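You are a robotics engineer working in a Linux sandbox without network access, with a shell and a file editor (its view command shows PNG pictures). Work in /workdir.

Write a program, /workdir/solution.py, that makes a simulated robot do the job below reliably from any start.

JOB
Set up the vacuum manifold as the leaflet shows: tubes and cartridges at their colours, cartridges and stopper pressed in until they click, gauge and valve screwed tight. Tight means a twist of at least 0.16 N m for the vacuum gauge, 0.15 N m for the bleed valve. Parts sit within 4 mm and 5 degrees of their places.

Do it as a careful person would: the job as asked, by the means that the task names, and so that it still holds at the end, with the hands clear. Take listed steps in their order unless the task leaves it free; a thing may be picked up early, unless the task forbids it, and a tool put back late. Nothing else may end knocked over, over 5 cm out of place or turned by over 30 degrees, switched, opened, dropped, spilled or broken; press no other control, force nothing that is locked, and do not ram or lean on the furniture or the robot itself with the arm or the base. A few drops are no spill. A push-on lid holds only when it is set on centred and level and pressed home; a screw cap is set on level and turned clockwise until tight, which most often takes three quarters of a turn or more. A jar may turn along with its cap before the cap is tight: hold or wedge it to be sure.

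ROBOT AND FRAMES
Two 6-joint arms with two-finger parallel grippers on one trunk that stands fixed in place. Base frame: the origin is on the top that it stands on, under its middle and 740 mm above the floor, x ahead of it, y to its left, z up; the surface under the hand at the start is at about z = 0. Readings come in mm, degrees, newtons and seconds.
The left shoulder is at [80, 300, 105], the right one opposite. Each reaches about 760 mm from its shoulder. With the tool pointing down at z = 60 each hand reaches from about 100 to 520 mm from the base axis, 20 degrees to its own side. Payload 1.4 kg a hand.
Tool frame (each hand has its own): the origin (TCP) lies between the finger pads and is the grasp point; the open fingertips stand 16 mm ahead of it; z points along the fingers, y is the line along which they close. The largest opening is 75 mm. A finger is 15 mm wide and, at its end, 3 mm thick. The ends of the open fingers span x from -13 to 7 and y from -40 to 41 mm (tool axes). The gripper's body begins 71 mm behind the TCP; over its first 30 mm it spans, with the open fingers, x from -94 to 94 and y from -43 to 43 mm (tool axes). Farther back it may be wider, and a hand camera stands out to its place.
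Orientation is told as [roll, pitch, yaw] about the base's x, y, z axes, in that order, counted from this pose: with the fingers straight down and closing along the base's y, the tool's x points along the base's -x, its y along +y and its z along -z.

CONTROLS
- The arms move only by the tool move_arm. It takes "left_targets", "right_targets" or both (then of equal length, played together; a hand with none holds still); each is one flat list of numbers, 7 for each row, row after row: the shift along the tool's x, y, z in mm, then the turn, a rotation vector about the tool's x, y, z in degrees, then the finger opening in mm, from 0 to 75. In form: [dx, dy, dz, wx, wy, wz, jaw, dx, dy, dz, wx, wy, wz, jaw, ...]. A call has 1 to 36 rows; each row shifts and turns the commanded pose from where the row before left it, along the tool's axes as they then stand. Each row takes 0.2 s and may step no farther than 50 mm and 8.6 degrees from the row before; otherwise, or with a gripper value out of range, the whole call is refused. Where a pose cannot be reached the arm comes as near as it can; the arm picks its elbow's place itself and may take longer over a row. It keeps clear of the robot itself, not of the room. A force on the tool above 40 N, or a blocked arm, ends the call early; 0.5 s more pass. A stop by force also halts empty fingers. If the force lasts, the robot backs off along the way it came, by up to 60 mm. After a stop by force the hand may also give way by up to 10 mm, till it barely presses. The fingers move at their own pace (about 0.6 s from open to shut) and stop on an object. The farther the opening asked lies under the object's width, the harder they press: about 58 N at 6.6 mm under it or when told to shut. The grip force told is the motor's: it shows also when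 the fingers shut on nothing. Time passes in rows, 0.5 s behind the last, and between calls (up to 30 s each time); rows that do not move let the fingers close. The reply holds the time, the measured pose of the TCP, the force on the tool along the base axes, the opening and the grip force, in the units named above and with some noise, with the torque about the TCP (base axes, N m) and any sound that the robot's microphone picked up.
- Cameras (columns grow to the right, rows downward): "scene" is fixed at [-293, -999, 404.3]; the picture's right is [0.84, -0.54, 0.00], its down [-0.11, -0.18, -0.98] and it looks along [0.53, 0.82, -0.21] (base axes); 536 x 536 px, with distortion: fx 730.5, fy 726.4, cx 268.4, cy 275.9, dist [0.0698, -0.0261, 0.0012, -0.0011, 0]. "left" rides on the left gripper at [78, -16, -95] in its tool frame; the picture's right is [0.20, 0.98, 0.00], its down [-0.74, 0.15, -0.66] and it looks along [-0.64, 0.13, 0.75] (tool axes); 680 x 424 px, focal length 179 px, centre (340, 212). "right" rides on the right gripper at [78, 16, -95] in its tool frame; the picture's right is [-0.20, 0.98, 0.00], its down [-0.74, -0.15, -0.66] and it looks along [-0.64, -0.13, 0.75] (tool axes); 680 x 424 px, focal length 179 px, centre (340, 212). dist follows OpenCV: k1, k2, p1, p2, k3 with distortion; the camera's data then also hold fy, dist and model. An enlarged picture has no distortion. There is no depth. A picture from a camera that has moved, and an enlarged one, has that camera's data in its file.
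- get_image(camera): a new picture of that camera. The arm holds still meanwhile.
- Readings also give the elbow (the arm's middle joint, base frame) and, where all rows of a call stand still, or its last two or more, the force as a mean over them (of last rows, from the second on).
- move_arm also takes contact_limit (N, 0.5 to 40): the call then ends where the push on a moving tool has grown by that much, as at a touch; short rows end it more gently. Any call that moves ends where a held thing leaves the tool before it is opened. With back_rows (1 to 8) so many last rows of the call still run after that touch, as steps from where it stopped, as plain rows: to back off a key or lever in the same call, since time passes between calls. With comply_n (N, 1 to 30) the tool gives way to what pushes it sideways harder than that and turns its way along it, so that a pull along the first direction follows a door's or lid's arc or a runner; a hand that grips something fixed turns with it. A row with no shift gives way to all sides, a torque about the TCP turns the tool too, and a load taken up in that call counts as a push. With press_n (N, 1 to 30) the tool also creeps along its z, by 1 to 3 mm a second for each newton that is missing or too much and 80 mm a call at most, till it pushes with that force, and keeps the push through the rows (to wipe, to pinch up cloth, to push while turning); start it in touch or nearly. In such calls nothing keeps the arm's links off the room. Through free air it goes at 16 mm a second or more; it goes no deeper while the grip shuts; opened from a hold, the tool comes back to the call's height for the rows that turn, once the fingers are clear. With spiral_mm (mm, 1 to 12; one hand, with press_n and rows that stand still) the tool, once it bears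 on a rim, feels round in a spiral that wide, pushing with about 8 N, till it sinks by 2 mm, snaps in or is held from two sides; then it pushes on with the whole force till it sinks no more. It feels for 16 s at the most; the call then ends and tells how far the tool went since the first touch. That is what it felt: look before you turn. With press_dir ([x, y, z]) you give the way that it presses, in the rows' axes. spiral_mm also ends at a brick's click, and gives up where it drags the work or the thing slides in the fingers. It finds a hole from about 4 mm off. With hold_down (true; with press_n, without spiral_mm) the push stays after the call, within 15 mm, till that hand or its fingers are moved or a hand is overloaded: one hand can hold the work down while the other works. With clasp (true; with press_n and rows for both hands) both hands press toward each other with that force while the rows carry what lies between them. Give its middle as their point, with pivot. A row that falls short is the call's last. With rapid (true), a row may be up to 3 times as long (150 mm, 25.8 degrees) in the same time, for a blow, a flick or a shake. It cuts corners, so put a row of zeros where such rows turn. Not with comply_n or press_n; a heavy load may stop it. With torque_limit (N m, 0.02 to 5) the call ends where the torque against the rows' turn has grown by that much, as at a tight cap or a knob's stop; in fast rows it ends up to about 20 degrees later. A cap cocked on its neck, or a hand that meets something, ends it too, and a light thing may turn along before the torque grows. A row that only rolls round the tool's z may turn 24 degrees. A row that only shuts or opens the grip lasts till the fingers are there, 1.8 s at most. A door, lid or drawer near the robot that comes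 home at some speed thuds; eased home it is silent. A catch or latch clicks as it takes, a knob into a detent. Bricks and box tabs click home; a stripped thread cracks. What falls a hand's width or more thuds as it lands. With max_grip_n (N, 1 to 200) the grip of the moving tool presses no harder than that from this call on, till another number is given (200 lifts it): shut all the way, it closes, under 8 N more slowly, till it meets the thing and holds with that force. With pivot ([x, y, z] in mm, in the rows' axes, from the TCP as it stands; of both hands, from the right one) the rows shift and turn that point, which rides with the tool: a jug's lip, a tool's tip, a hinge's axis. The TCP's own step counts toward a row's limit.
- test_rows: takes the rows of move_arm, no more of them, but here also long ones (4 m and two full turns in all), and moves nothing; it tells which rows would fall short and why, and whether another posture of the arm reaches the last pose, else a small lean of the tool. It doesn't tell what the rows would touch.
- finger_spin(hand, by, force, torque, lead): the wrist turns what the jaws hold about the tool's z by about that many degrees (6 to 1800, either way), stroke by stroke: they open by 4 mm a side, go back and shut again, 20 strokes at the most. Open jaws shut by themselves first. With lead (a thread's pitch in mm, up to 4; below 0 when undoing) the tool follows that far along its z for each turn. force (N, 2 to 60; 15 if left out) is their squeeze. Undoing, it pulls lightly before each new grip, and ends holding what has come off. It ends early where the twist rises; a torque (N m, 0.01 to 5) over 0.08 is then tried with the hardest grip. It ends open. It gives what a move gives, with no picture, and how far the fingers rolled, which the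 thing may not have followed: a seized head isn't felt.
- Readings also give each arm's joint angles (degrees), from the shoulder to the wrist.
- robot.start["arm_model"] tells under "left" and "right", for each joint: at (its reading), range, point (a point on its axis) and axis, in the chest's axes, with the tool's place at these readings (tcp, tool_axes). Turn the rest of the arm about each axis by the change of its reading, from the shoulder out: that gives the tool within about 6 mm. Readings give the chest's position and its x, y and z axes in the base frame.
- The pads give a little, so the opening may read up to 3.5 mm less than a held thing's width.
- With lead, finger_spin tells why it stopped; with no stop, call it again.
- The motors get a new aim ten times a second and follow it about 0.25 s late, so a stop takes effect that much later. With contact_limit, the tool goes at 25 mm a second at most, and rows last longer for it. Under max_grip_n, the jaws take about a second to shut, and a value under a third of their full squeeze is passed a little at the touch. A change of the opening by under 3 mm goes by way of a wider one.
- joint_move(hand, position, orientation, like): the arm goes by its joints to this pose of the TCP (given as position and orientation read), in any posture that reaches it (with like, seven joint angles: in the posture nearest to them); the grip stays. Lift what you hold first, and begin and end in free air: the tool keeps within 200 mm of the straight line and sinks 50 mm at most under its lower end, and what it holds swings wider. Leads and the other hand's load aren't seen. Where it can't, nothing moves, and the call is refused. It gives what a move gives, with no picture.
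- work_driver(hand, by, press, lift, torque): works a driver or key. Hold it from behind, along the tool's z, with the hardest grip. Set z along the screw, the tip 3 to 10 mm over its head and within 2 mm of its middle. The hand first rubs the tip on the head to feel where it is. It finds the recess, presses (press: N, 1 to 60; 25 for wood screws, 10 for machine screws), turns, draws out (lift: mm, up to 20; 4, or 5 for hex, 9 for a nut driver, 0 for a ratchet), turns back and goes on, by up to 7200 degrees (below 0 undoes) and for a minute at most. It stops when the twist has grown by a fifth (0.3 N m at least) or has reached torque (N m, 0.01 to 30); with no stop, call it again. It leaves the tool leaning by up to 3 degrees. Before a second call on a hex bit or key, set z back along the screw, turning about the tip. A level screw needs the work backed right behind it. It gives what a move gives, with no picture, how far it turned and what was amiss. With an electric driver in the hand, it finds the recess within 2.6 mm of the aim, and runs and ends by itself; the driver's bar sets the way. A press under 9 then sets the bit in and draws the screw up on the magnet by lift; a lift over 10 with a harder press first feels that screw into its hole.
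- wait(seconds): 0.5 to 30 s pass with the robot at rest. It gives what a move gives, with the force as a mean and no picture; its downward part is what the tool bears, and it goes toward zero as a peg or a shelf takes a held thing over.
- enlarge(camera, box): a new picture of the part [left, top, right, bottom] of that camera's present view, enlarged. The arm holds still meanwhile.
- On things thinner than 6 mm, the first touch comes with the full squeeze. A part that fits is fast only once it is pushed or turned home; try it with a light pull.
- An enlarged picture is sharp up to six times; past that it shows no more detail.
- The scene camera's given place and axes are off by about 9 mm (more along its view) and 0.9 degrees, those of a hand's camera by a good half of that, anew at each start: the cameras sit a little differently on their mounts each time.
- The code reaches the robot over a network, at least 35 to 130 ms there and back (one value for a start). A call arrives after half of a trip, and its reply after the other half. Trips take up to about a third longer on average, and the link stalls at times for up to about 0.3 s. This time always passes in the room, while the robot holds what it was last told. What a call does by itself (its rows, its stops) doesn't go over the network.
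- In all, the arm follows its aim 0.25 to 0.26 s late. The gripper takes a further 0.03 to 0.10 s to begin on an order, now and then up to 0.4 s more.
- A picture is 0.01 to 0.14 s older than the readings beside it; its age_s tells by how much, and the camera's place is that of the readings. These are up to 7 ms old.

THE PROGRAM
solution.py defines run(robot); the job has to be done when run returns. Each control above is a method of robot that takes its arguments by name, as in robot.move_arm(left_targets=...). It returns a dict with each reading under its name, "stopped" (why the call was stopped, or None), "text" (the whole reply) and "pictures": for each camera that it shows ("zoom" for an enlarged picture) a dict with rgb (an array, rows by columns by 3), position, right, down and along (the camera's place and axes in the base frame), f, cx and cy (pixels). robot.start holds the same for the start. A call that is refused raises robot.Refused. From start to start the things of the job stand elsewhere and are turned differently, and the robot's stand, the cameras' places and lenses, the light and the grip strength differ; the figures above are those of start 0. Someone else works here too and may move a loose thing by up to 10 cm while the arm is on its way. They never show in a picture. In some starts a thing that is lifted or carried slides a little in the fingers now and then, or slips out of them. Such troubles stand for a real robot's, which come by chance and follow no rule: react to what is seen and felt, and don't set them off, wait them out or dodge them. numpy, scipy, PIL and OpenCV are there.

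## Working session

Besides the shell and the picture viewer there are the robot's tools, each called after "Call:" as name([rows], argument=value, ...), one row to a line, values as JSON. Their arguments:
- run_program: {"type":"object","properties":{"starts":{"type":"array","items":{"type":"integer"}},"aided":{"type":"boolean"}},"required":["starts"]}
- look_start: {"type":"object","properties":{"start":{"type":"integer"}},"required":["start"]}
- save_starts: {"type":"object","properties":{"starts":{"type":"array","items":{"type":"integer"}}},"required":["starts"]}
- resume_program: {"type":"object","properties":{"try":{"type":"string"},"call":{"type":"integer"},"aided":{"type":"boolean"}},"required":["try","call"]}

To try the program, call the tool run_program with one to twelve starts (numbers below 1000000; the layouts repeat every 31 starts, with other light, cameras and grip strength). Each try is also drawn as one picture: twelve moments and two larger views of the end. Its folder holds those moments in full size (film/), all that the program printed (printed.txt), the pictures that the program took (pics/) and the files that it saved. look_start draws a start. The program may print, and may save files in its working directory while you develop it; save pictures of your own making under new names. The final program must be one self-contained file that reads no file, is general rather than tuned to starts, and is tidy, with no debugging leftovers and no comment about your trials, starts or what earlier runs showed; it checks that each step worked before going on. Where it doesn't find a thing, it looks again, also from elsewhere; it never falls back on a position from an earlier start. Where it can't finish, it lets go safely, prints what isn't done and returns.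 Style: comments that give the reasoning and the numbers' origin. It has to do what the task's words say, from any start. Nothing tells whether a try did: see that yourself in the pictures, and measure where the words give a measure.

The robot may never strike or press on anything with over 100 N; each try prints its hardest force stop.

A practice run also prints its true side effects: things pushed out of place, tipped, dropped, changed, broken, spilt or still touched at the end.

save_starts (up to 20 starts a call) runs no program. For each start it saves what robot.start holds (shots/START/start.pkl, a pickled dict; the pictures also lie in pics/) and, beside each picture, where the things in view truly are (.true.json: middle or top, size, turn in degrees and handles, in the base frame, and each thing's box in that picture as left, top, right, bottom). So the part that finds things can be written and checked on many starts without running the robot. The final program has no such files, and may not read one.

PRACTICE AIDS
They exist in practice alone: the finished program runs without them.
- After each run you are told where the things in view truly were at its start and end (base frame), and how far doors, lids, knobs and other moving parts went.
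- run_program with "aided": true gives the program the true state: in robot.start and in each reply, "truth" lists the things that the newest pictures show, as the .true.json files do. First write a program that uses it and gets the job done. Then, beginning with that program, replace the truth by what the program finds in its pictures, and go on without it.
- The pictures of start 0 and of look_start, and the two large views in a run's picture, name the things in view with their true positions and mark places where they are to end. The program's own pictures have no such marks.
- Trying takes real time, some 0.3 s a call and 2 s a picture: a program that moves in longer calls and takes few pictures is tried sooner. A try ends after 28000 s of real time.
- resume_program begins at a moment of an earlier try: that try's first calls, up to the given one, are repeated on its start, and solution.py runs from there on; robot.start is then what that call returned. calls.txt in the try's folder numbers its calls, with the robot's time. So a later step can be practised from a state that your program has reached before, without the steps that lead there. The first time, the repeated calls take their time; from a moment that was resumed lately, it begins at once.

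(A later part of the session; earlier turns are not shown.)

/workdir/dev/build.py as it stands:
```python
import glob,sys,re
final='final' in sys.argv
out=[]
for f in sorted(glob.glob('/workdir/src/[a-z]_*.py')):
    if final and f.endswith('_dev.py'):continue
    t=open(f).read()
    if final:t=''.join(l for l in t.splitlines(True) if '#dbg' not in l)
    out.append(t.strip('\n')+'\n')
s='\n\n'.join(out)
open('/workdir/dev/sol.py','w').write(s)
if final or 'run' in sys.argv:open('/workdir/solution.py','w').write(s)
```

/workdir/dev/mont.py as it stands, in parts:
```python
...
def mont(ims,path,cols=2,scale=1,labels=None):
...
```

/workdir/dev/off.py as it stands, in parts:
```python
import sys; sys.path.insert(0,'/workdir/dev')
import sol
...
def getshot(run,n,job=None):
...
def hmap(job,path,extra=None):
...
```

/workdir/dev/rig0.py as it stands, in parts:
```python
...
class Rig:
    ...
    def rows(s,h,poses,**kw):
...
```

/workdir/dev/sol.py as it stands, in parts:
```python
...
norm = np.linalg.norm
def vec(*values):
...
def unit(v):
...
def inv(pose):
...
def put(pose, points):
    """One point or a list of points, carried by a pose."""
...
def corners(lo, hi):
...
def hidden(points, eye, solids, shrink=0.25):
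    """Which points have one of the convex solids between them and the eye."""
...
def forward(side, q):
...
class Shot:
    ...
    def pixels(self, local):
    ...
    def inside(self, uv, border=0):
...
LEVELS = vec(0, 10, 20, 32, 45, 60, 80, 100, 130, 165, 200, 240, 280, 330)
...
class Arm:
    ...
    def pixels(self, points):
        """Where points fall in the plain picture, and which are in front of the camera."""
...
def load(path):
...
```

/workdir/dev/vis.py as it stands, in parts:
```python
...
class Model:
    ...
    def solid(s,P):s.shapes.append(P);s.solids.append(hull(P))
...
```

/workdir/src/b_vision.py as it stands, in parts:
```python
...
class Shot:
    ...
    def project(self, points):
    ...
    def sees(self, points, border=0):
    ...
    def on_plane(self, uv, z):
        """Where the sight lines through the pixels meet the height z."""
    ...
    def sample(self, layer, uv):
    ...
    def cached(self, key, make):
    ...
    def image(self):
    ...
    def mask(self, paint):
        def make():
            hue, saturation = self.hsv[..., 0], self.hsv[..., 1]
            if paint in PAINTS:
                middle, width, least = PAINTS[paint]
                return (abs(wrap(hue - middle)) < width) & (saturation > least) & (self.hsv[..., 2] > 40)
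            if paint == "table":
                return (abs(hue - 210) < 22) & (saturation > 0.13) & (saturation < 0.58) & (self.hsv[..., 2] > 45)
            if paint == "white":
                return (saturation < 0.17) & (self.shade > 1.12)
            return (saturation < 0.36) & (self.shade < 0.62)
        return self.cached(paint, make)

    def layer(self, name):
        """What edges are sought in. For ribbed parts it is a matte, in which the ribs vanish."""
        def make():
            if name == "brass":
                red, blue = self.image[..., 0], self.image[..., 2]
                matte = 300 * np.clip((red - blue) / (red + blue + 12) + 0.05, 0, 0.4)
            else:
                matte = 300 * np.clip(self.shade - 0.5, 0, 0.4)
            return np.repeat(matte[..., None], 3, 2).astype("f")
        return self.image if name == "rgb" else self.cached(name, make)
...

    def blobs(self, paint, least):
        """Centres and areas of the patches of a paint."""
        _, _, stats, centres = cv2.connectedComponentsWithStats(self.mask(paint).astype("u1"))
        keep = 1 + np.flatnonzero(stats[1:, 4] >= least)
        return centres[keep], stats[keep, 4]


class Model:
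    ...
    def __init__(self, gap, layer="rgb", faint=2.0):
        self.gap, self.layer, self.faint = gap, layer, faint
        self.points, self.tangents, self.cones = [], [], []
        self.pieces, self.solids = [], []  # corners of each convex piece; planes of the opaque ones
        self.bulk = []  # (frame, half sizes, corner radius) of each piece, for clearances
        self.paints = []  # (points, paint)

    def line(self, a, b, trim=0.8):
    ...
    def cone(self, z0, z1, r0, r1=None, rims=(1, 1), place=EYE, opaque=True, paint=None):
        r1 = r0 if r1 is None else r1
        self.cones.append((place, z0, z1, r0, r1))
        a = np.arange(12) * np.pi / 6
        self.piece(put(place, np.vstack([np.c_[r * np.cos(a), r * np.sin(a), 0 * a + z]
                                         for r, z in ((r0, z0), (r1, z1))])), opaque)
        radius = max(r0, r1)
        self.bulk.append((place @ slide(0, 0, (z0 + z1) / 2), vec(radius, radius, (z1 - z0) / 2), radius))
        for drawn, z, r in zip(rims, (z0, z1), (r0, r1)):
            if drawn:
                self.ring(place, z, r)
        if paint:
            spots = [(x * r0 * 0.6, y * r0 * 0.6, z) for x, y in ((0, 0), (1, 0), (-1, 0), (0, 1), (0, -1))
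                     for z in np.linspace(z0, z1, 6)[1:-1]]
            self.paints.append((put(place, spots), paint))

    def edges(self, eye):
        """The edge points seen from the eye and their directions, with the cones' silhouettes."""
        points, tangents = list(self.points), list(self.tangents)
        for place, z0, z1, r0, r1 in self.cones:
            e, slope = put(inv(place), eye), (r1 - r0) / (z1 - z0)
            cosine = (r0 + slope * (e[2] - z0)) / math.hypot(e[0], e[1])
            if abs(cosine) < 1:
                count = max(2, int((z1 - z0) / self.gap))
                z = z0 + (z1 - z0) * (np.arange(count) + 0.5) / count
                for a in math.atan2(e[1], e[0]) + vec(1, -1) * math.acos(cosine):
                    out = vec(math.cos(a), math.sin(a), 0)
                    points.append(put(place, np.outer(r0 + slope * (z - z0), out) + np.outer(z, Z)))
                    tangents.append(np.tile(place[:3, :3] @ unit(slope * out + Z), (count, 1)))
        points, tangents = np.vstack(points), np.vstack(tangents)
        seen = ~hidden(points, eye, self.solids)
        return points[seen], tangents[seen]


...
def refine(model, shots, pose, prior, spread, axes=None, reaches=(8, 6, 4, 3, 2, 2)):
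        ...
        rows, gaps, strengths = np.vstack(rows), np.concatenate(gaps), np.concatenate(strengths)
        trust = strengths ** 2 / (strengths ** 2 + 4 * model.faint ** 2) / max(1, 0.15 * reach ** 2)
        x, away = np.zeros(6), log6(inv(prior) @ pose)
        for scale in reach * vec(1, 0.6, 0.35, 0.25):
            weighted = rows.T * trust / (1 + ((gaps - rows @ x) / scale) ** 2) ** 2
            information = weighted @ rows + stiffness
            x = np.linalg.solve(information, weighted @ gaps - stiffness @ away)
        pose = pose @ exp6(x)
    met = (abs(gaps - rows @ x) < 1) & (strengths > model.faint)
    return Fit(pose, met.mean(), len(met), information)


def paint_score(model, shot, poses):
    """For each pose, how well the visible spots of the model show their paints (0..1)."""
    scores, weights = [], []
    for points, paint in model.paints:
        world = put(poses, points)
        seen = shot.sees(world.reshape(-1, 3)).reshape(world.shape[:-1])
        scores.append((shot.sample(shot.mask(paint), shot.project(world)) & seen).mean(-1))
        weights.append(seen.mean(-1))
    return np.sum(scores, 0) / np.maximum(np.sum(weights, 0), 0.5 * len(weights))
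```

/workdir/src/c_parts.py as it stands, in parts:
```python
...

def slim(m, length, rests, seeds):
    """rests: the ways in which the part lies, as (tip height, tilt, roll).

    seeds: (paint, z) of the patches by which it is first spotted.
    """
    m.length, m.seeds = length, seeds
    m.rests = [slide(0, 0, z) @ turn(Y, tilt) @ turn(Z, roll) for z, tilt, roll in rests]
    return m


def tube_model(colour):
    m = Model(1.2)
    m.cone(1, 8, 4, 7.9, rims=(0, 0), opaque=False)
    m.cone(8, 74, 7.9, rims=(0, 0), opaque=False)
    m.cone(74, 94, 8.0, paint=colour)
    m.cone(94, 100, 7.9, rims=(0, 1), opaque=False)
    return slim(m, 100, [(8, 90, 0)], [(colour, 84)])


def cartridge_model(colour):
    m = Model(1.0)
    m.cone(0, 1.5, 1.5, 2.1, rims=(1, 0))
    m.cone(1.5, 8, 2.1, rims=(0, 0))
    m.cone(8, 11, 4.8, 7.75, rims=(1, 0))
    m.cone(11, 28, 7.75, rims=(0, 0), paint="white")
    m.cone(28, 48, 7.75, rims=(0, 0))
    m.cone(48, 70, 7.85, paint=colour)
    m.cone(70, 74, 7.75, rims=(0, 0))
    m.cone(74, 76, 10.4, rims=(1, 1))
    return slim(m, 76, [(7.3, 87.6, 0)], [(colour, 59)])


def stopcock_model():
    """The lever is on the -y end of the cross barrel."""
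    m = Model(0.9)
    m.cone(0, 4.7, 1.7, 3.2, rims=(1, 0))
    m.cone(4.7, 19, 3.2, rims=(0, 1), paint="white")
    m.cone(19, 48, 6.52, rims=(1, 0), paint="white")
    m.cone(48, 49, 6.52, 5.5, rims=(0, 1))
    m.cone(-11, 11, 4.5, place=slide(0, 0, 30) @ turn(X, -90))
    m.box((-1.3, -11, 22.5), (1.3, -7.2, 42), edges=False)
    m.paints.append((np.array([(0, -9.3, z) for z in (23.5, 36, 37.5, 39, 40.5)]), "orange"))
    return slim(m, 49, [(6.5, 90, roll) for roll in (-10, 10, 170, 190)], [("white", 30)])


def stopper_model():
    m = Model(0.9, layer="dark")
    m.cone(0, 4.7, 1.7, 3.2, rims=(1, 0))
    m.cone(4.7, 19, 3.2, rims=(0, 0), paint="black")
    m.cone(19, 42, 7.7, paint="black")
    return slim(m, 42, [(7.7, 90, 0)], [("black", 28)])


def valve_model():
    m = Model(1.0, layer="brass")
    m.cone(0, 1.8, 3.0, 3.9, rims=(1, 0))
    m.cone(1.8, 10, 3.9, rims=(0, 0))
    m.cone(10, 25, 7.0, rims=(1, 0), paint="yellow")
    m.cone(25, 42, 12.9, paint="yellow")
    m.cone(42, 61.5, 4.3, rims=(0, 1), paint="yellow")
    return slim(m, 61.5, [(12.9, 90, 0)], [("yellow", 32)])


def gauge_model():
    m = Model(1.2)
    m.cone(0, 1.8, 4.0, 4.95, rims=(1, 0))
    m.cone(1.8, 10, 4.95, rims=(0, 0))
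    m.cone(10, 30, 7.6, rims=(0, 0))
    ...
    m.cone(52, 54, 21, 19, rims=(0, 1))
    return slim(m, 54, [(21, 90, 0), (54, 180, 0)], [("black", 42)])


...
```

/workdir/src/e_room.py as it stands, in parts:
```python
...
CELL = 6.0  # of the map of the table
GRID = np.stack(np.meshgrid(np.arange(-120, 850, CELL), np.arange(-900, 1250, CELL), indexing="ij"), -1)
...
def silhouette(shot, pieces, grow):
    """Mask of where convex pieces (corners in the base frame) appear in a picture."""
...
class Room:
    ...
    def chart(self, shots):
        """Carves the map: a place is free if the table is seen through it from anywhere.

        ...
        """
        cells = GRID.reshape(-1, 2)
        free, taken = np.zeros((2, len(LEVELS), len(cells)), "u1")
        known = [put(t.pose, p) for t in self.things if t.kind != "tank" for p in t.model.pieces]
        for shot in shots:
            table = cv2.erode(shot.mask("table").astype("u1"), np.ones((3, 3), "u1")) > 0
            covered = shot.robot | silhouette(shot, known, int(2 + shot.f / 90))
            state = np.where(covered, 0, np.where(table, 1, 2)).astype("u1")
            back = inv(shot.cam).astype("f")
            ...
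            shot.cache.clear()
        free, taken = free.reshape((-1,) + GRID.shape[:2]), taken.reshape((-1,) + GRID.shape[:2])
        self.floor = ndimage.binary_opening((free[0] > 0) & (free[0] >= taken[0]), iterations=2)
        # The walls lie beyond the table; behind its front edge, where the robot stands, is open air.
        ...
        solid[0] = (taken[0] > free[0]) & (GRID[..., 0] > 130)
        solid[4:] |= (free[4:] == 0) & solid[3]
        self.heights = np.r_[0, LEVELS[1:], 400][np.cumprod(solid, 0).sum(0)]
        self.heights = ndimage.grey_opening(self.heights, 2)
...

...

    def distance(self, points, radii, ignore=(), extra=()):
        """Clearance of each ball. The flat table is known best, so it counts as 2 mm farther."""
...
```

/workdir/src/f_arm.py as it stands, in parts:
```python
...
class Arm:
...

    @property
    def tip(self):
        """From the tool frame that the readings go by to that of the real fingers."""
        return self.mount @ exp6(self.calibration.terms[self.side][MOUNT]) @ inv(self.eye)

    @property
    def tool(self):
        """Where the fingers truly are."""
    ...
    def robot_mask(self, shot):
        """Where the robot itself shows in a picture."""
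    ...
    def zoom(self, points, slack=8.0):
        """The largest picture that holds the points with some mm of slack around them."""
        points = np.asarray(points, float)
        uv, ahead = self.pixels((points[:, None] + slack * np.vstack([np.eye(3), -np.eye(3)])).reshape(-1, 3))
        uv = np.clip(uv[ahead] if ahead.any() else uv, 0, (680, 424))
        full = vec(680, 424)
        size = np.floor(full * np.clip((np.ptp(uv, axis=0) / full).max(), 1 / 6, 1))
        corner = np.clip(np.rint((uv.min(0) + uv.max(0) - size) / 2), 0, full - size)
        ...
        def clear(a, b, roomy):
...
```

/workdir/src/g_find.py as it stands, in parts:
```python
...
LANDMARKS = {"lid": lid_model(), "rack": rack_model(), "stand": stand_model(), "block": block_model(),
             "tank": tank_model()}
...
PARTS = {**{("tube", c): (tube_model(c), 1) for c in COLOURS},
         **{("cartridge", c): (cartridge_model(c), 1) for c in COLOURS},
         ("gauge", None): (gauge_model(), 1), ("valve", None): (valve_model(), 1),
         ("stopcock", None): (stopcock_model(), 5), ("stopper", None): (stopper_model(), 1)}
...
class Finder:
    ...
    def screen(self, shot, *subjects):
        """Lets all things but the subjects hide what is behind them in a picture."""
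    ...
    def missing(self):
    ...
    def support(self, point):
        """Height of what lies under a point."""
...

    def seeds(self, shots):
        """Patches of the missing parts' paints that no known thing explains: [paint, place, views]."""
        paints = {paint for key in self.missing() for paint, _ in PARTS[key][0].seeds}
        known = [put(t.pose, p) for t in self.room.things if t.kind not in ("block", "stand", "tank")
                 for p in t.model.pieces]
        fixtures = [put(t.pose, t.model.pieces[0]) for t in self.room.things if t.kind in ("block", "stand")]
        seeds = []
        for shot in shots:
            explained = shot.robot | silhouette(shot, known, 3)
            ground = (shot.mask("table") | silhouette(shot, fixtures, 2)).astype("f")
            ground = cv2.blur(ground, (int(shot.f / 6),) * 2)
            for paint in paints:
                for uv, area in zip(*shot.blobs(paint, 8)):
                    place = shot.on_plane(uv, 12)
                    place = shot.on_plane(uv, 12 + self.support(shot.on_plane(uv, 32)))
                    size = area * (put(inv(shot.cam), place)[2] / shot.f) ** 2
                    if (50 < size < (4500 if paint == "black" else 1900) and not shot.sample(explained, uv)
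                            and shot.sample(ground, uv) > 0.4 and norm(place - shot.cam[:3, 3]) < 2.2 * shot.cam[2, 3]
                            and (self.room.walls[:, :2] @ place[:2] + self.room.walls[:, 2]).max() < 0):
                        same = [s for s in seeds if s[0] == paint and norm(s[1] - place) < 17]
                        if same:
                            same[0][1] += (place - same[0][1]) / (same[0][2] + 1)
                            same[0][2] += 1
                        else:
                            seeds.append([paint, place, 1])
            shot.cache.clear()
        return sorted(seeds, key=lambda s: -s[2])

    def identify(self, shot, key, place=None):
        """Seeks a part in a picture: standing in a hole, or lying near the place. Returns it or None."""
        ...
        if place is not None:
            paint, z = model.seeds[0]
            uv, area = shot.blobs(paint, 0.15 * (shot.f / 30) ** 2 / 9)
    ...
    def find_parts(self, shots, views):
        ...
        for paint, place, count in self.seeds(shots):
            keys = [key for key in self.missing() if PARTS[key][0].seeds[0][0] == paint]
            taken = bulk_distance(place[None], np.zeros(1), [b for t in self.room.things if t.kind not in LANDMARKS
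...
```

View /tmp/m.png

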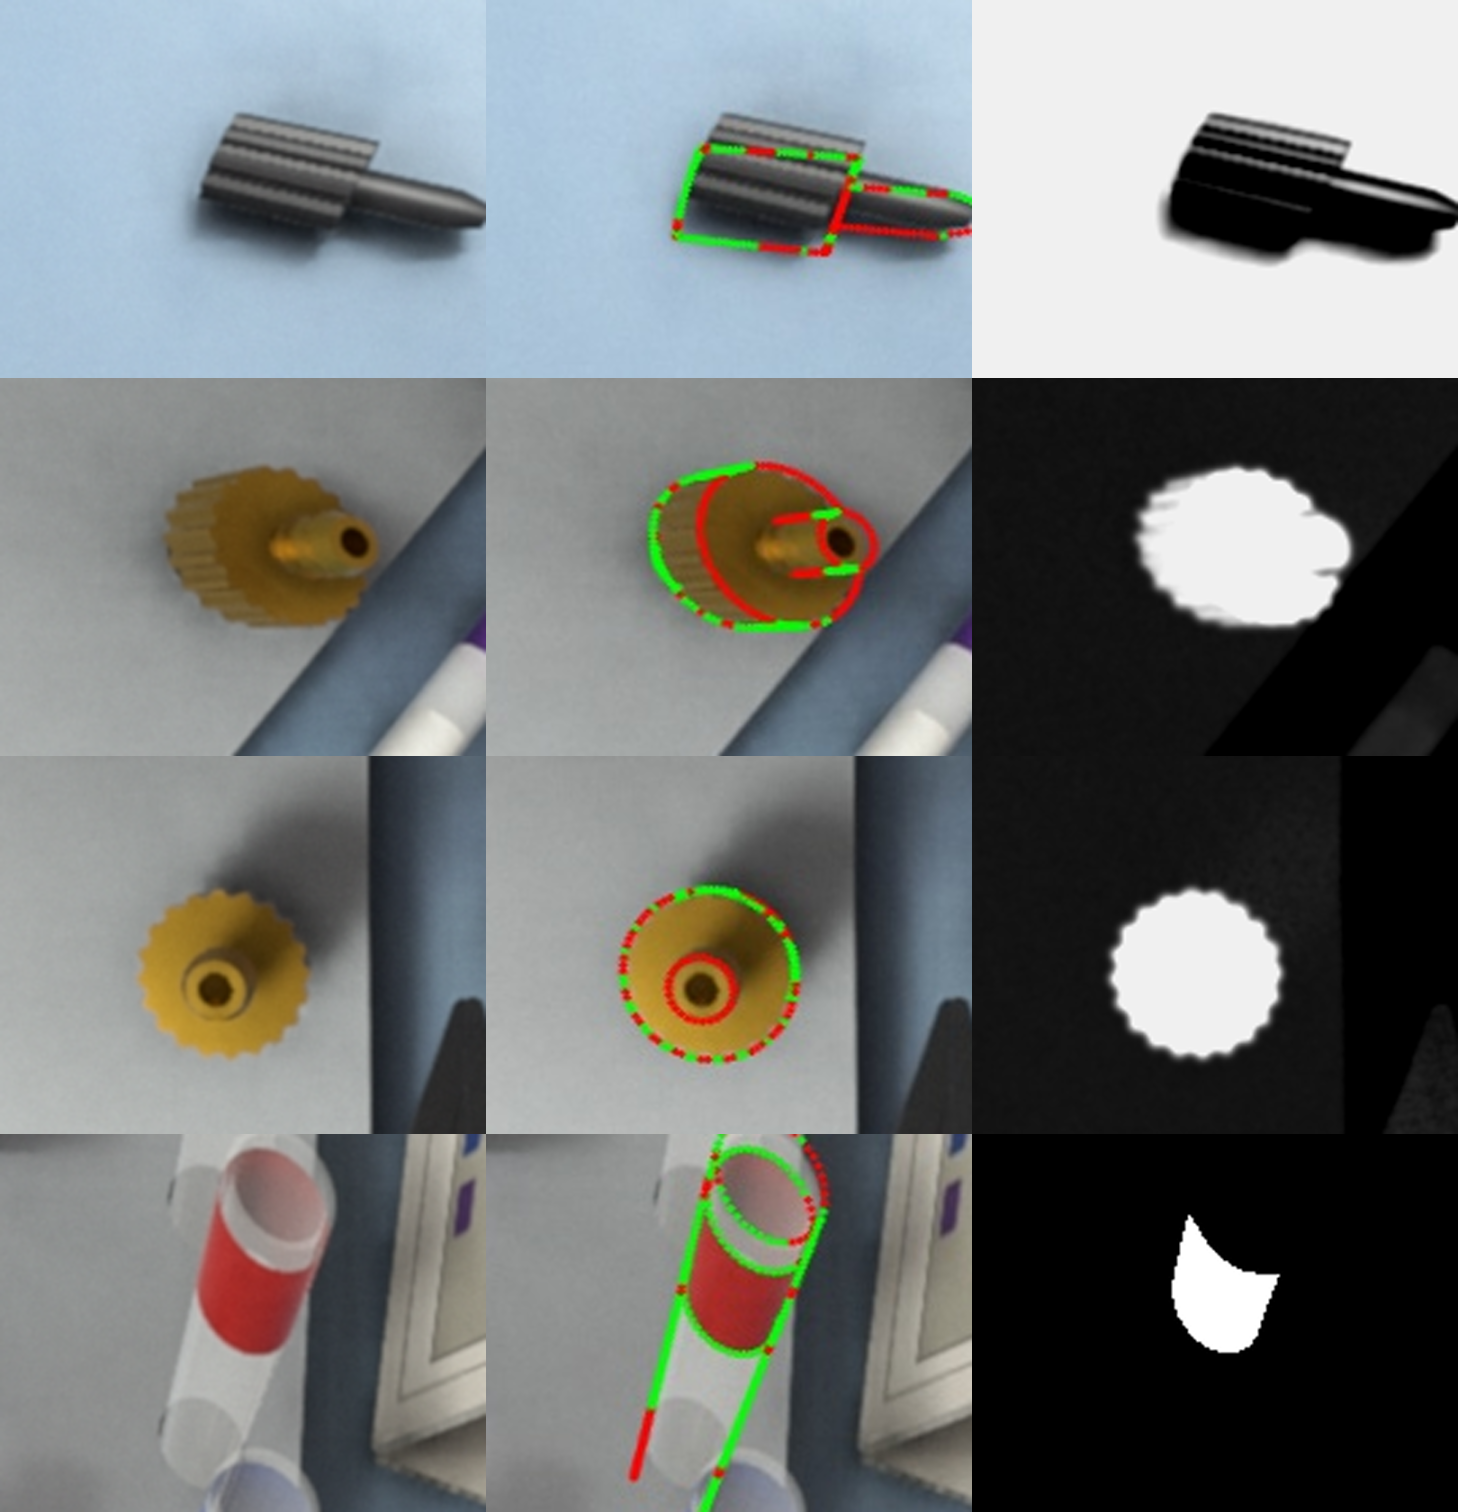

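```bash
cd /workdir; cat > /tmp/ed.py <<'EOF'
import re
def sub(path,a,b,count=1):
    t=open(path).read()
    assert t.count(a)>=1,(path,a[:60])
    assert count!=1 or t.count(a)==1,('multi',path,a[:60])
    open(path,'w').write(t.replace(a,b))
EOF
cp /tmp/ed.py dev/ed.py; cat > /tmp/e1.py <<'EOF'
import sys; sys.path.insert(0,'/workdir/dev')
from ed import sub
B='/workdir/src/b_vision.py'
sub(B,'''    @property
    def shade(self):''','''    @property
    def blueness(self):
        """About 0.3 on the table, in its shadows too, and 0 on what is grey."""
        return self.cached("blueness", lambda: np.log((self.image[..., 2] + 4) / (self.image[..., 0] + 4)))

    @property
    def shade(self):''')
sub(B,'''            if paint == "white":
                return (saturation < 0.17) & (self.shade > 1.12)
            return (saturation < 0.36) & (self.shade < 0.62)
''','''            if paint == "bare":  # shiny things mirror the table's colour, but are not as even
                grey = np.log(self.image.mean(2) + 4)
                slope = np.hypot(*(cv2.Sobel(grey, -1, a, 1 - a, scale=1 / 8) for a in (1, 0)))
                return cv2.morphologyEx((self.mask("table") & (slope < 0.04)).astype("u1"), cv2.MORPH_OPEN,
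                                        np.ones((6, 6), "u1")) > 0
            if paint == "white":
                return (saturation < 0.17) & (self.shade > 1.12)
            return (abs(self.blueness) < 0.14) & (self.shade < 0.78)
''')
sub(B,'''                red, blue = self.image[..., 0], self.image[..., 2]
                matte = 300 * np.clip((red - blue) / (red + blue + 12) + 0.05, 0, 0.4)
            else:
                matte = 300 * np.clip(self.shade - 0.5, 0, 0.4)
            return np.repeat(matte[..., None], 3, 2).astype("f")''','''                matte = np.clip(0.15 - self.blueness / 0.7, 0, 1)
            else:
                matte = np.clip(np.maximum((self.blueness - 0.05) / 0.15, (self.shade - 0.7) / 0.3), 0, 1)
            return np.repeat(cv2.GaussianBlur(120 * matte, (0, 0), 0.8)[..., None], 3, 2).astype("f")''')
sub(B,'''        self.paints = []  # (points, paint)
''','''        self.paints = []  # (points, their normals, paint, weight)
''')
sub(B,'''            spots = [(x * r0 * 0.6, y * r0 * 0.6, z) for x, y in ((0, 0), (1, 0), (-1, 0), (0, 1), (0, -1))
                     for z in np.linspace(z0, z1, 6)[1:-1]]
            self.paints.append((put(place, spots), paint))
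''','''            normals = np.repeat(np.c_[np.cos(a), np.sin(a), 0 * a], 3, 0)
            spots = normals * r0 * 0.9 + np.outer(np.tile(np.linspace(z0, z1, 5)[1:-1], 12), Z)
            self.paints.append((put(place, spots), normals @ place[:3, :3].T, paint, 1 if paint == "white" else 3))
''')
sub(B,'''        seen = ~hidden(points, eye, self.solids)
''','''        # In a matte only the outer contour shows: the sight line must not go on into the part either.
        seen = ~hidden(points if self.layer == "rgb" else 2 * points - eye, eye, self.solids)
''')
sub(B,'''    met = (abs(gaps - rows @ x) < 1) & (strengths > model.faint)
''','''    tolerance = np.maximum(1, (0.3 if model.layer == "rgb" else 0.5) * norm(rows[:, :3], axis=1))  # px
    met = (abs(gaps - rows @ x) < tolerance) & (strengths > model.faint)
''')
t=open(B).read()
t=t[:t.index('def paint_score')]+'''def paint_score(model, shot, poses):
    """For each pose, how well the spots of the model that face the camera show their paints (0..1)."""
    total = weights = 0
    for points, normals, paint, weight in model.paints:
        world = put(poses, points)
        facing = (unit(shot.cam[:3, 3] - world) * (put(poses, points + normals) - world)).sum(-1)
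        seen = shot.sees(world.reshape(-1, 3)).reshape(world.shape[:-1]) & ((facing > 0.2) | ~normals.any(1))
        total = total + weight * (shot.sample(shot.mask(paint), shot.project(world)) & seen).sum(-1) / np.maximum(
            seen.sum(-1), 3)
        weights = weights + weight * np.minimum(seen.sum(-1) / 3, 1)
    return total / np.maximum(weights, 1.5)
'''
open(B,'w').write(t)
C='/workdir/src/c_parts.py'
sub(C,'''    m.paints.append((np.array([(0, -9.3, z) for z in (23.5, 36, 37.5, 39, 40.5)]), "orange"))''',
'''    m.paints.append((np.array([(0, -9.3, z) for z in (23.5, 36, 37.5, 39, 40.5)]), np.zeros((5, 3)), "orange", 1))''')
sub(C,'''def slim(m, length, rests, seeds):
    """rests: the ways in which the part lies, as (tip height, tilt, roll).

    seeds: (paint, z) of the patches by which it is first spotted.
    """
    m.length, m.seeds = length, seeds''','''def slim(m, length, rests, patch):
    """rests: the ways in which the part lies, as (tip height, tilt, roll).

    patch: paint, z and area (mm2) of the patch by which it is first spotted.
    """
    m.length, m.patch = length, patch''')
for a,b in (('[(colour, 84)]','(colour, 84, 320)'),('[(colour, 59)]','(colour, 59, 340)'),('[("white", 30)]','("white", 30, 480)'),('[("black", 28)]','("black", 26, 460)'),('[("yellow", 32)]','("yellow", 32, 800)'),('[("black", 42)]','("black", 42, 1200)')):
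    sub(C,a,b)
E='/workdir/src/e_room.py'
sub(E,'''            table = cv2.erode(shot.mask("table").astype("u1"), np.ones((3, 3), "u1")) > 0
''','')
sub(E,'np.where(table, 1, 2)','np.where(shot.mask("bare"), 1, 2)')
F='/workdir/src/f_arm.py'
sub(F,'''        """The largest picture that holds the points with some mm of slack around them."""
        points = np.asarray(points, float)
''','''        """The largest picture, up to 4 px a mm, that holds the points with some mm of slack around them."""
        points = np.asarray(points, float)
        least = max(1 / 6, 179.3 / 4 / max(60, np.median(put(inv(self.tool @ self.eye), points)[:, 2])))
''')
sub(F,'np.clip((np.ptp(uv, axis=0) / full).max(), 1 / 6, 1))','np.clip((np.ptp(uv, axis=0) / full).max(), least, 1))')
G='/workdir/src/g_find.py'
t=open(G).read()
a=t.index('    def seeds(self, shots):');b=t.index('    def identify(')
t=t[:a]+'''    def seeds(self, shots):
        """Patches like those of the missing parts that no known thing explains: [paint, place, views]."""
        patches = [PARTS[key][0].patch for key in self.missing()]
        known = [put(t.pose, p) for t in self.room.things if t.kind not in ("block", "stand", "tank")
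                 for p in t.model.pieces]
        fixtures = [put(t.pose, t.model.pieces[0]) for t in self.room.things if t.kind in ("block", "stand")]
        seeds = []
        for shot in shots:
            explained, grey = shot.robot | silhouette(shot, known, 3), silhouette(shot, fixtures, 2)
            ground = cv2.blur((shot.mask("table") | grey).astype("f"), (int(shot.f / 6),) * 2)
            for paint in {patch[0] for patch in patches}:
                for uv, area in zip(*shot.blobs(paint, 8, grey if paint in ("black", "white") else None)):
                    place = shot.on_plane(uv, 10 + self.support(shot.on_plane(uv, 32)))
                    local = put(inv(shot.cam), place)
                    size = area * (local[2] / shot.f) ** 2 * local[2] / norm(local)
                    if (any(p == paint and 0.3 < size / usual < 2 for p, _, usual in patches)
                            and not shot.sample(explained, uv) and shot.sample(ground, uv) > 0.35
                            and norm(local) < 2.2 * shot.cam[2, 3] and self.room.open_at(place)):
                        same = [s for s in seeds if s[0] == paint and norm(s[1] - place) < 17]
                        if same:
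                            same[0][1] += (place - same[0][1]) / (same[0][2] + 1)
                            same[0][2] += 1
                        else:
                            seeds.append([paint, place, 1])
            shot.cache.clear()
        return sorted(seeds, key=lambda s: -s[2])

'''+t[b:]
t=t.replace('paint, z = model.seeds[0]','paint, z, _ = model.patch').replace('PARTS[key][0].seeds[0][0]','PARTS[key][0].patch[0]')
open(G,'w').write(t)
sub(B,'''    def blobs(self, paint, least):
        """Centres and areas of the patches of a paint."""
        _, _, stats, centres = cv2.connectedComponentsWithStats(self.mask(paint).astype("u1"))
''','''    def blobs(self, paint, least, without=None):
        """Centres and areas of the patches of a paint."""
        mask = self.mask(paint) if without is None else self.mask(paint) & ~without
        _, _, stats, centres = cv2.connectedComponentsWithStats(mask.astype("u1"))
''')
sub(E,'''    def distance(self, points''','''    def open_at(self, point):
        """Whether a point is over the table and not inside tall clutter."""
        cell = np.clip(np.rint((point[:2] - GRID[0, 0]) / CELL).astype(int), 0, vec(*GRID.shape[:2]).astype(int) - 1)
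        return (self.walls[:, :2] @ point[:2] + self.walls[:, 2]).max() < 0 and self.heights[tuple(cell)] < 100

    def distance(self, points''')
EOF
python3 /tmp/e1.py && python3 dev/build.py && cat > /tmp/a.py <<'EOF'
import sys; sys.path.insert(0,'/workdir/dev')
from off import *
import os; os.makedirs('/tmp/w',exist_ok=True); os.chdir('/tmp/w')
run='/workdir/runs/012_start10'
job,c,n=load(run+'/found.pkl')
job.room.chart(job.finder.overview)
hmap(job,'/tmp/h.png')
parts=[t for t in job.room.things if t.kind not in LANDMARKS]
job.room.things=[t for t in job.room.things if t.kind in LANDMARKS]
job.room.chart(job.finder.overview)
tiles=[]
for n in range(1,69):
    s=getshot(run,n,job)
    if abs(s.f-338.6)<1:
        a=job.arms[0 if s.side==1 else 1]; a.q=s.q; a.read=forward(a.side,s.q); a.other.q=s.d['other']; a.width=0
        s.robot=a.robot_mask(s); tiles.append(s)
print(len(tiles))
for s in job.finder.seeds(tiles): print(s[0],s[1].round(),s[2],end=' | ')
print()
f=job.finder
for n,key,pl in ((166,('stopper',None),vec(142,-361,10)),(102,('valve',None),None),(85,('valve',None),None),(85,('gauge',None),None),(82,('tube','red'),None),(82,('tube','blue'),None),(84,('cartridge','red'),None),(84,('cartridge','green'),None),(86,('stopcock',None),vec(224,114,10)),(91,('stopcock',None),vec(521,-230,10)),(88,('cartridge','yellow'),vec(345,-74,10)),(90,('stopper',None),vec(504,-377,10))):
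    s=f.screen(getshot(run,n,job)); print(key,f.identify(s,key,pl) is not None)
EOF
python3 /tmp/a.py
```

```text
39
white [224. 114.  10.] 9 | white [ 523. -231.   10.] 6 | white [ 347. -105.   10.] 6 | blue [ 399. -139.   47.] 6 | purple [ 349. -192.   10.] 6 | green [ 352. -308.   10.] 6 | yellow [345. -73.  10.] 6 | white [ 346. -223.   10.] 5 | white [254. -52.  10.] 5 | white [ 446. -344.   10.] 5 | yellow [ 285. -237.   35.] 4 | white [ 157. -284.   10.] 4 | white [ 349. -177.   10.] 4 | white [ 372. -333.   10.] 4 | white [273.   8.  10.] 3 | red [ 405. -230.   47.] 3 | black [ 522. -605.   10.] 3 | black [ 523. -413.   10.] 3 | black [ 522. -509.   10.] 2 | black [ 313. -867.   10.] 2 | black [733. 629.  10.] 2 | purple [ 483. -220.   10.] 2 | green [ 481. -167.   10.] 2 | white [345. -56.  10.] 2 | black [ 157. -274.   10.] 2 | white [280. -14.  10.] 2 | white [103.  72.  10.] 2 | white [ 77. 103.  10.] 2 | black [  80. -209.   10.] 1 | white [336. 204.  10.] 1 | purple [ 478. -195.   10.] 1 | red [ 481. -247.   10.] 1 | green [ 475. -143.   10.] 1 | white [368.  33.  10.] 1 | white [391. 201.  10.] 1 | white [382.  52.  10.] 1 | white [ 494. -176.   10.] 1 | purple [ 476. -127.   10.] 1 | red [ 478. -180.   10.] 1 | green [475. -74.  10.] 1 | white [ 494. -602.   10.] 1 | black [153. 677.  10.] 1 | yellow [ 494. -389.   10.] 1 | black [ 495. -194.   10.] 1 | blue [ 491. -334.   10.] 1 | red [ 489. -281.   10.] 1 | yellow [ 494. -262.   10.] 1 | black [ 543. -523.   10.] 1 | black [ 533. -440.   10.] 1 | blue [ 492. -208.   10.] 1 | purple [489. -97.  10.] 1 | red [ 491. -153.   10.] 1 | black [ 516. -624.   10.] 1 | white [ 496. -627.   10.] 1 | white [404. 322.  10.] 1 | white [272. 295.  10.] 1 | black [ 140. -365.   10.] 1 | yellow [ 513. -336.   10.] 1 |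 black [ 541. -597.   10.] 1 | black [ 545. -503.   10.] 1 | white [ 324. -175.   10.] 1 | blue [ 508. -283.   10.] 1 | purple [ 503. -176.   10.] 1 | red [ 506. -229.   10.] 1 | white [-58. 304.  10.] 1 | white [309. 234.  10.] 1 | white [283. 193.  10.] 1 | white [  47. -189.   10.] 1 | white [385. -21.  10.] 1 | white [351. 182.  10.] 1 | white [98. -1. 10.] 1 | white [ 88. -27.  10.] 1 | black [ 347. -876.   10.] 1 | black [ 334. -845.   10.] 1 | yellow [ 483. -241.   10.] 1 | white [380. 124.  10.] 1 | blue [ 482. -188.   10.] 1 | red [ 480. -134.   10.] 1 | green [476. -26.  10.] 1 | black [ 712. -486.   10.] 1 | black [ 71. 188.  10.] 1 | black [535. 273.  10.] 1 | black [227. 125.  10.] 1 | white [136. 235.  10.] 1 | white [112. 193.  10.] 1 | 
  fit 166 ('stopper', None) g0.44 n151 p0.73 [ 117.7 -352.1    7.5]
('stopper', None) False
  fit 102 ('valve', None) g0.83 n132 p0.96 [ 286.1 -229.4   13.6]
('valve', None) True
('valve', None) False
  fit 85 ('gauge', None) g0.75 n292 p1.00 [ 287.9 -142.2   13.2]
('gauge', None) True
  fit 82 ('tube', 'red') g0.80 n217 p1.00 [ 446.5 -178.2    4.3]
('tube', 'red') True
  fit 82 ('tube', 'blue') g0.68 n217 p0.92 [ 448.8 -223.2    4.5]
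('tube', 'blue') True
  fit 84 ('cartridge', 'red') g0.82 n213 p1.00 [ 402.3 -225.8    4.9]
('cartridge', 'red') True
('cartridge', 'green') False
  fit 86 ('stopcock', None) g0.91 n237 p0.78 [198.5 123.5   5.5]
('stopcock', None) True
  fit 91 ('stopcock', None) g0.89 n215 p0.96 [ 511.  -206.4    5.1]
('stopcock', None) True
  fit 88 ('cartridge', 'yellow') g0.78 n325 p0.80 [ 348.5 -135.     7. ]
('cartridge', 'yellow') True
  fit 90 ('stopper', None) g0.20 n145 p0.00 [ 494.1 -403.7    7.6]
('stopper', None) False
```

View /tmp/h.png

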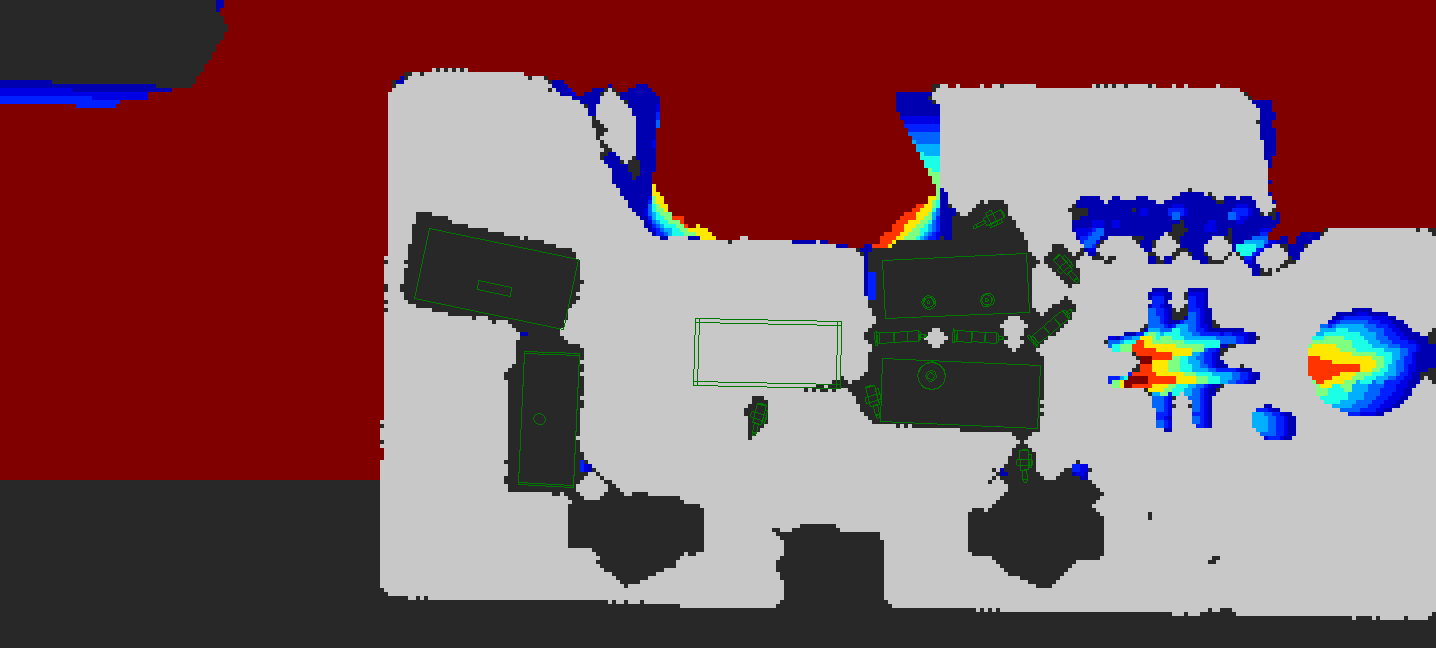

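```bash
cd /workdir; cat > /tmp/a.py <<'EOF'
import sys; sys.path.insert(0,'/workdir/dev')
from off import *
run='/workdir/runs/012_start10'
job,c,n=load(run+'/found.pkl')
cells = GRID.reshape(-1, 2)
cnt = np.zeros((4, len(LEVELS), len(cells)), "u1")
known = [put(t.pose, p) for t in job.room.things if t.kind != "tank" for p in t.model.pieces]
for shot in job.finder.overview:
    covered = shot.robot | silhouette(shot, known, int(2 + shot.f / 90))
    state = np.where(covered, 0, np.where(shot.mask("bare"), 1, np.where(shot.mask('table'),2,3))).astype("u1")
    back = inv(shot.cam).astype("f")
    flat = cells.astype("f") @ back[:3, :2].T + back[:3, 3]
    for k, z in enumerate(LEVELS):
        local = flat + z * back[:3, 2]
        uv = shot.pixels(local)
        seen = np.flatnonzero(shot.inside(uv) & (local[:, 2] > 20) & (local[:, 2] < 750) & (norm(local, axis=1) < 3.5 * (shot.cam[2, 3] - z)))
        shown = shot.sample(state, uv[seen])
        for j in (1,2,3): cnt[j,k,seen]+=shown==j
cnt=cnt.reshape(4,len(LEVELS),*GRID.shape[:2]).astype('f')
ims=[];lab=[]
for k in (0,2,4,5,6,7,8,9):
    tot=cnt[1:,k].sum(0)+1e-6
    im=np.stack([cnt[3,k]/tot,cnt[2,k]/tot,cnt[1,k]/tot],-1)*255*np.clip(tot/4,0,1)[...,None]
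    im=im[30:130,:190][::-1,::-1].astype('u1')
    ims.append(cv2.resize(im,None,fx=4,fy=4,interpolation=0));lab.append(LEVELS[k])
mont(ims,'/tmp/m.png',2,1,lab)
EOF
python3 /tmp/a.py; python3 - <<'EOF'
import json,glob
for f in glob.glob('/workdir/shots/*/pics/*true.json')[:40]:
    d=json.load(open(f))
    for t in (d if isinstance(d,list) else d.get('things',d)):
        s=json.dumps(t)
        if any(k in s for k in ('bucket','rotor','spindle')): print(s[:200])
EOF
```

```text
(no output)
```

View /tmp/m.png

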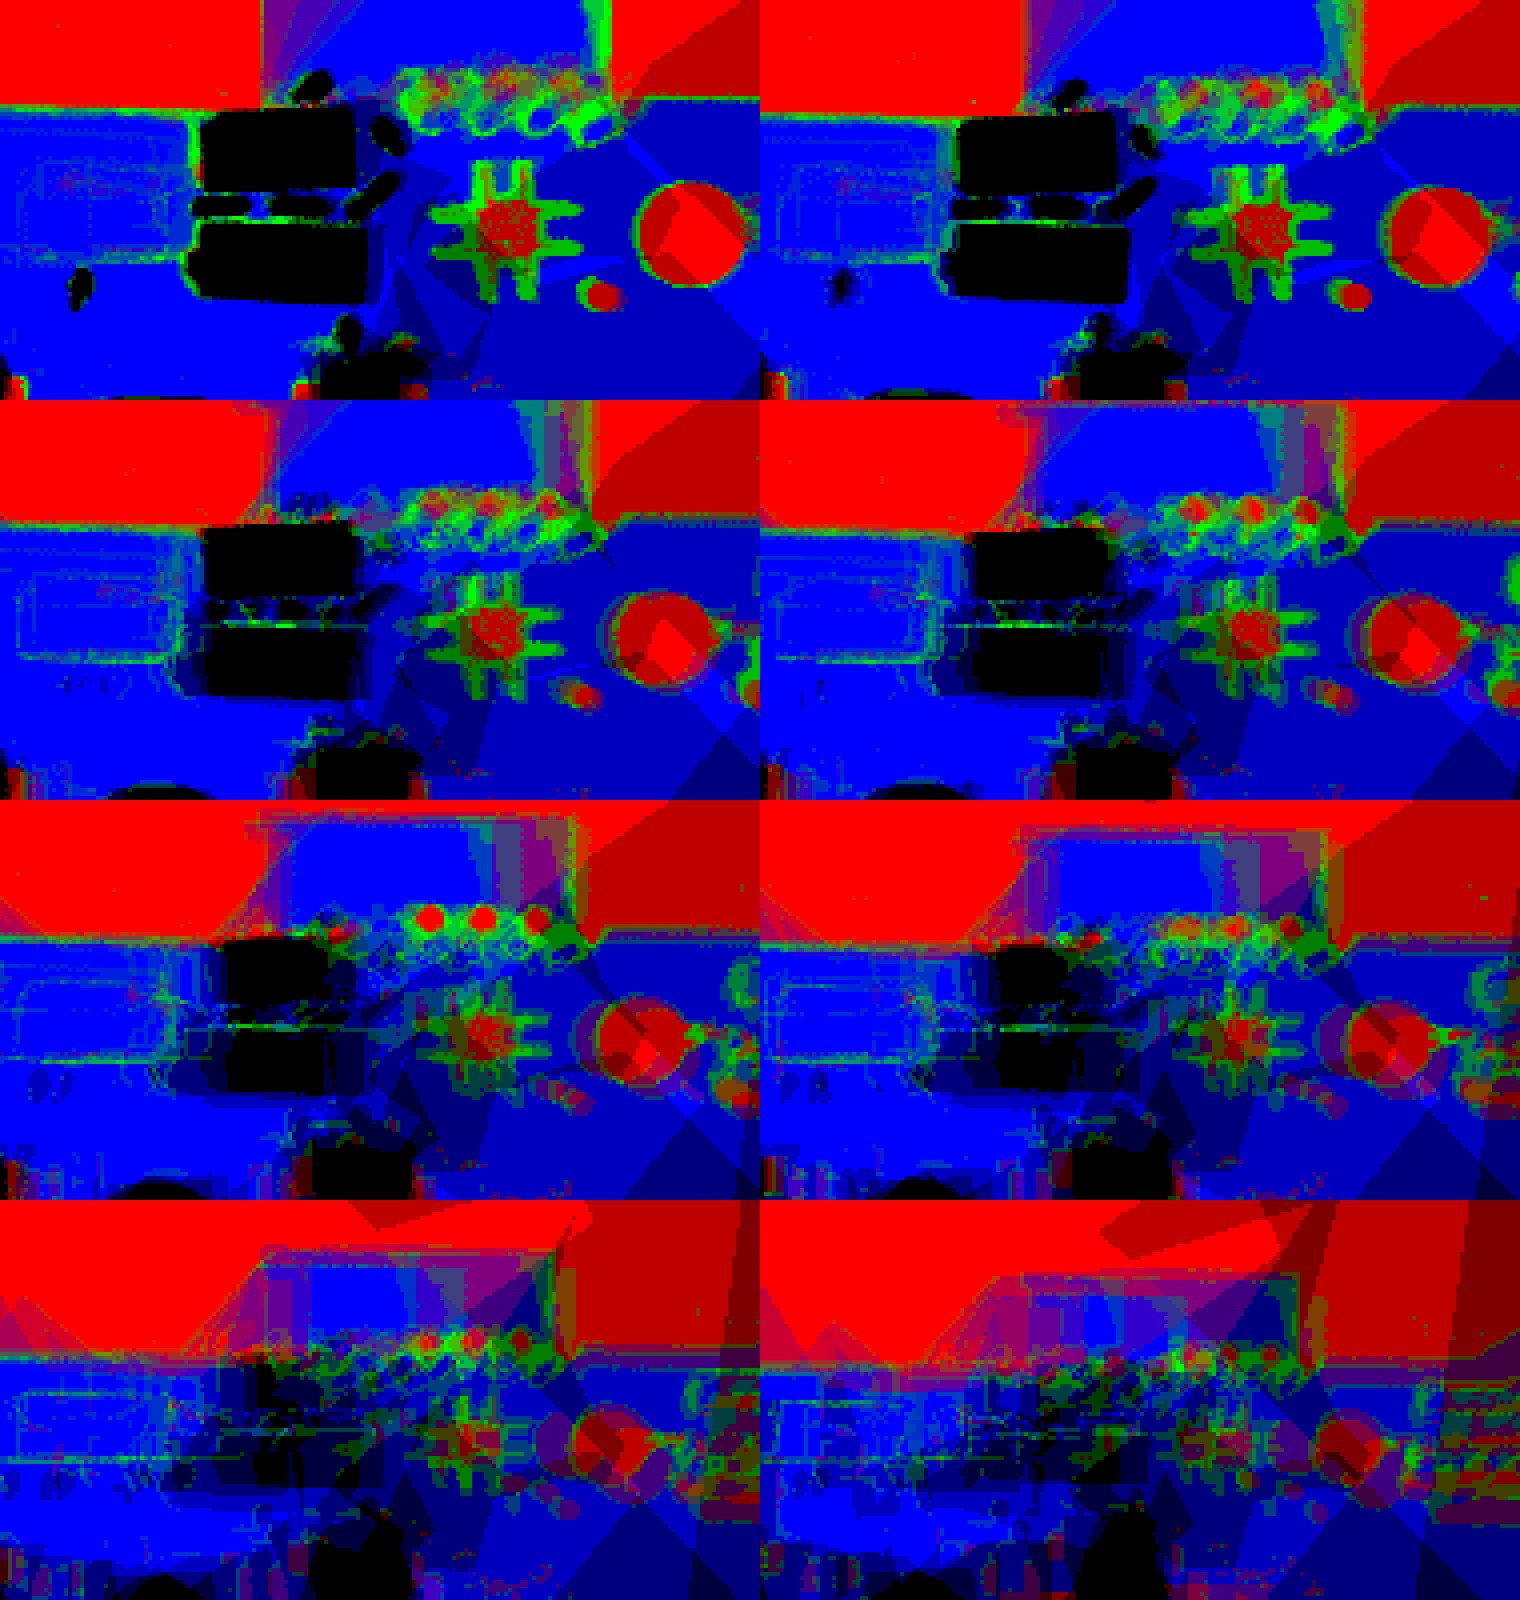

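```bash
cd /workdir; cat > /tmp/e1.py <<'EOF'
import sys; sys.path.insert(0,'/workdir/dev')
from ed import sub
E='/workdir/src/e_room.py'
sub(E,'free, taken = np.zeros((2, len(LEVELS), len(cells)), "u1")','votes = np.zeros((3, len(LEVELS), len(cells)), "u1")')
sub(E,'np.where(shot.mask("bare"), 1, 2)','np.where(shot.mask("bare"), 1, 3 - shot.mask("table"))')
sub(E,'''                shown = shot.sample(state, uv[seen])
                free[k, seen] += shown == 1
                taken[k, seen] += shown == 2
''','''                votes[:, k, seen] += shot.sample(state, uv[seen]) == vec(1, 2, 3)[:, None]
''')
sub(E,'''        free, taken = free.reshape((-1,) + GRID.shape[:2]), taken.reshape((-1,) + GRID.shape[:2])
''','''        free, uneven, foreign = votes.reshape((3, -1) + GRID.shape[:2])
        taken = uneven + foreign
''')
sub(E,'''        solid[4:] |= (free[4:] == 0) & solid[3]
''','''        # Of a shiny cup only the mouth differs from the table: what is under such a place counts as taken.
        mouths = ndimage.binary_dilation(((free == 0) & (foreign > 1))[7:0:-1], np.ones((1, 3, 3)))
        solid[7:0:-1] |= np.maximum.accumulate(mouths, 0)
        solid[4:] |= (free[4:] == 0) & solid[3]
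''')
B='/workdir/src/b_vision.py'
sub(B,'''    def edges(self, eye):''','''    def spots(self, points, normal, paint, weight):
        self.paints.append((np.array(points, float), np.tile(vec(*normal), (len(points), 1)), paint, weight))

    def edges(self, eye):''')
C='/workdir/src/c_parts.py'
sub(C,'''    m.paints.append((np.array([(0, -9.3, z) for z in (23.5, 36, 37.5, 39, 40.5)]), np.zeros((5, 3)), "orange", 1))''',
'''    m.spots([(0, -9.3, z) for z in (23.5, 36, 37.5, 39, 40.5)], (0, 0, 0), "orange", 1)''')
sub(C,'''    m.cone(42, 61.5, 4.3, rims=(0, 1), paint="yellow")
''','''    m.cone(42, 61.5, 4.3, rims=(0, 1), paint="yellow")
    m.spots(corners((-7, -7, 42), (7, 7, 42)), Z, "yellow", 3)
''')
sub(C,'''    m.cone(19, 42, 7.7, paint="black")
''','''    m.cone(19, 42, 7.7, paint="black")
    m.spots(corners((-4, -4, 42), (4, 4, 42)), Z, "black", 1)
''')
EOF
python3 /tmp/e1.py && python3 dev/build.py && cat > /tmp/a.py <<'EOF'
import sys; sys.path.insert(0,'/workdir/dev')
from off import *
import os; os.chdir('/tmp/w')
run='/workdir/runs/012_start10'
job,c,n=load(run+'/found.pkl')
job.room.chart(job.finder.overview)
hmap(job,'/tmp/h.png')
f=job.finder
s=f.screen(getshot(run,166,job)); f.identify(s,('stopper',None),vec(142,-361,10))
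a=cv2.imread('fit/0166_stopperNone.jpg')[...,::-1]
pts=np.argwhere((a[...,1]>200)&(a[...,0]<80)&(a[...,2]<80)); c=np.median(pts,0).astype(int)
y,x=np.clip(c[0]-50,0,424-100),np.clip(c[1]-70,0,680-150)
cut=lambda i: cv2.resize(np.ascontiguousarray(i[y:y+100,x:x+150]),None,fx=4,fy=4,interpolation=cv2.INTER_CUBIC)
h=cv2.imread('/tmp/h.png')[150:550,800:1400,::-1]
mont([cut(a),cut((s.layer('dark')*2).astype('u1')),cut(np.clip(s.blueness*500+50,0,255).astype('u1')),h],'/tmp/m.png',2)
EOF
python3 /tmp/a.py
```

```text
  fit 166 ('stopper', None) g0.44 n151 p0.73 [ 117.7 -352.1    7.5]
```

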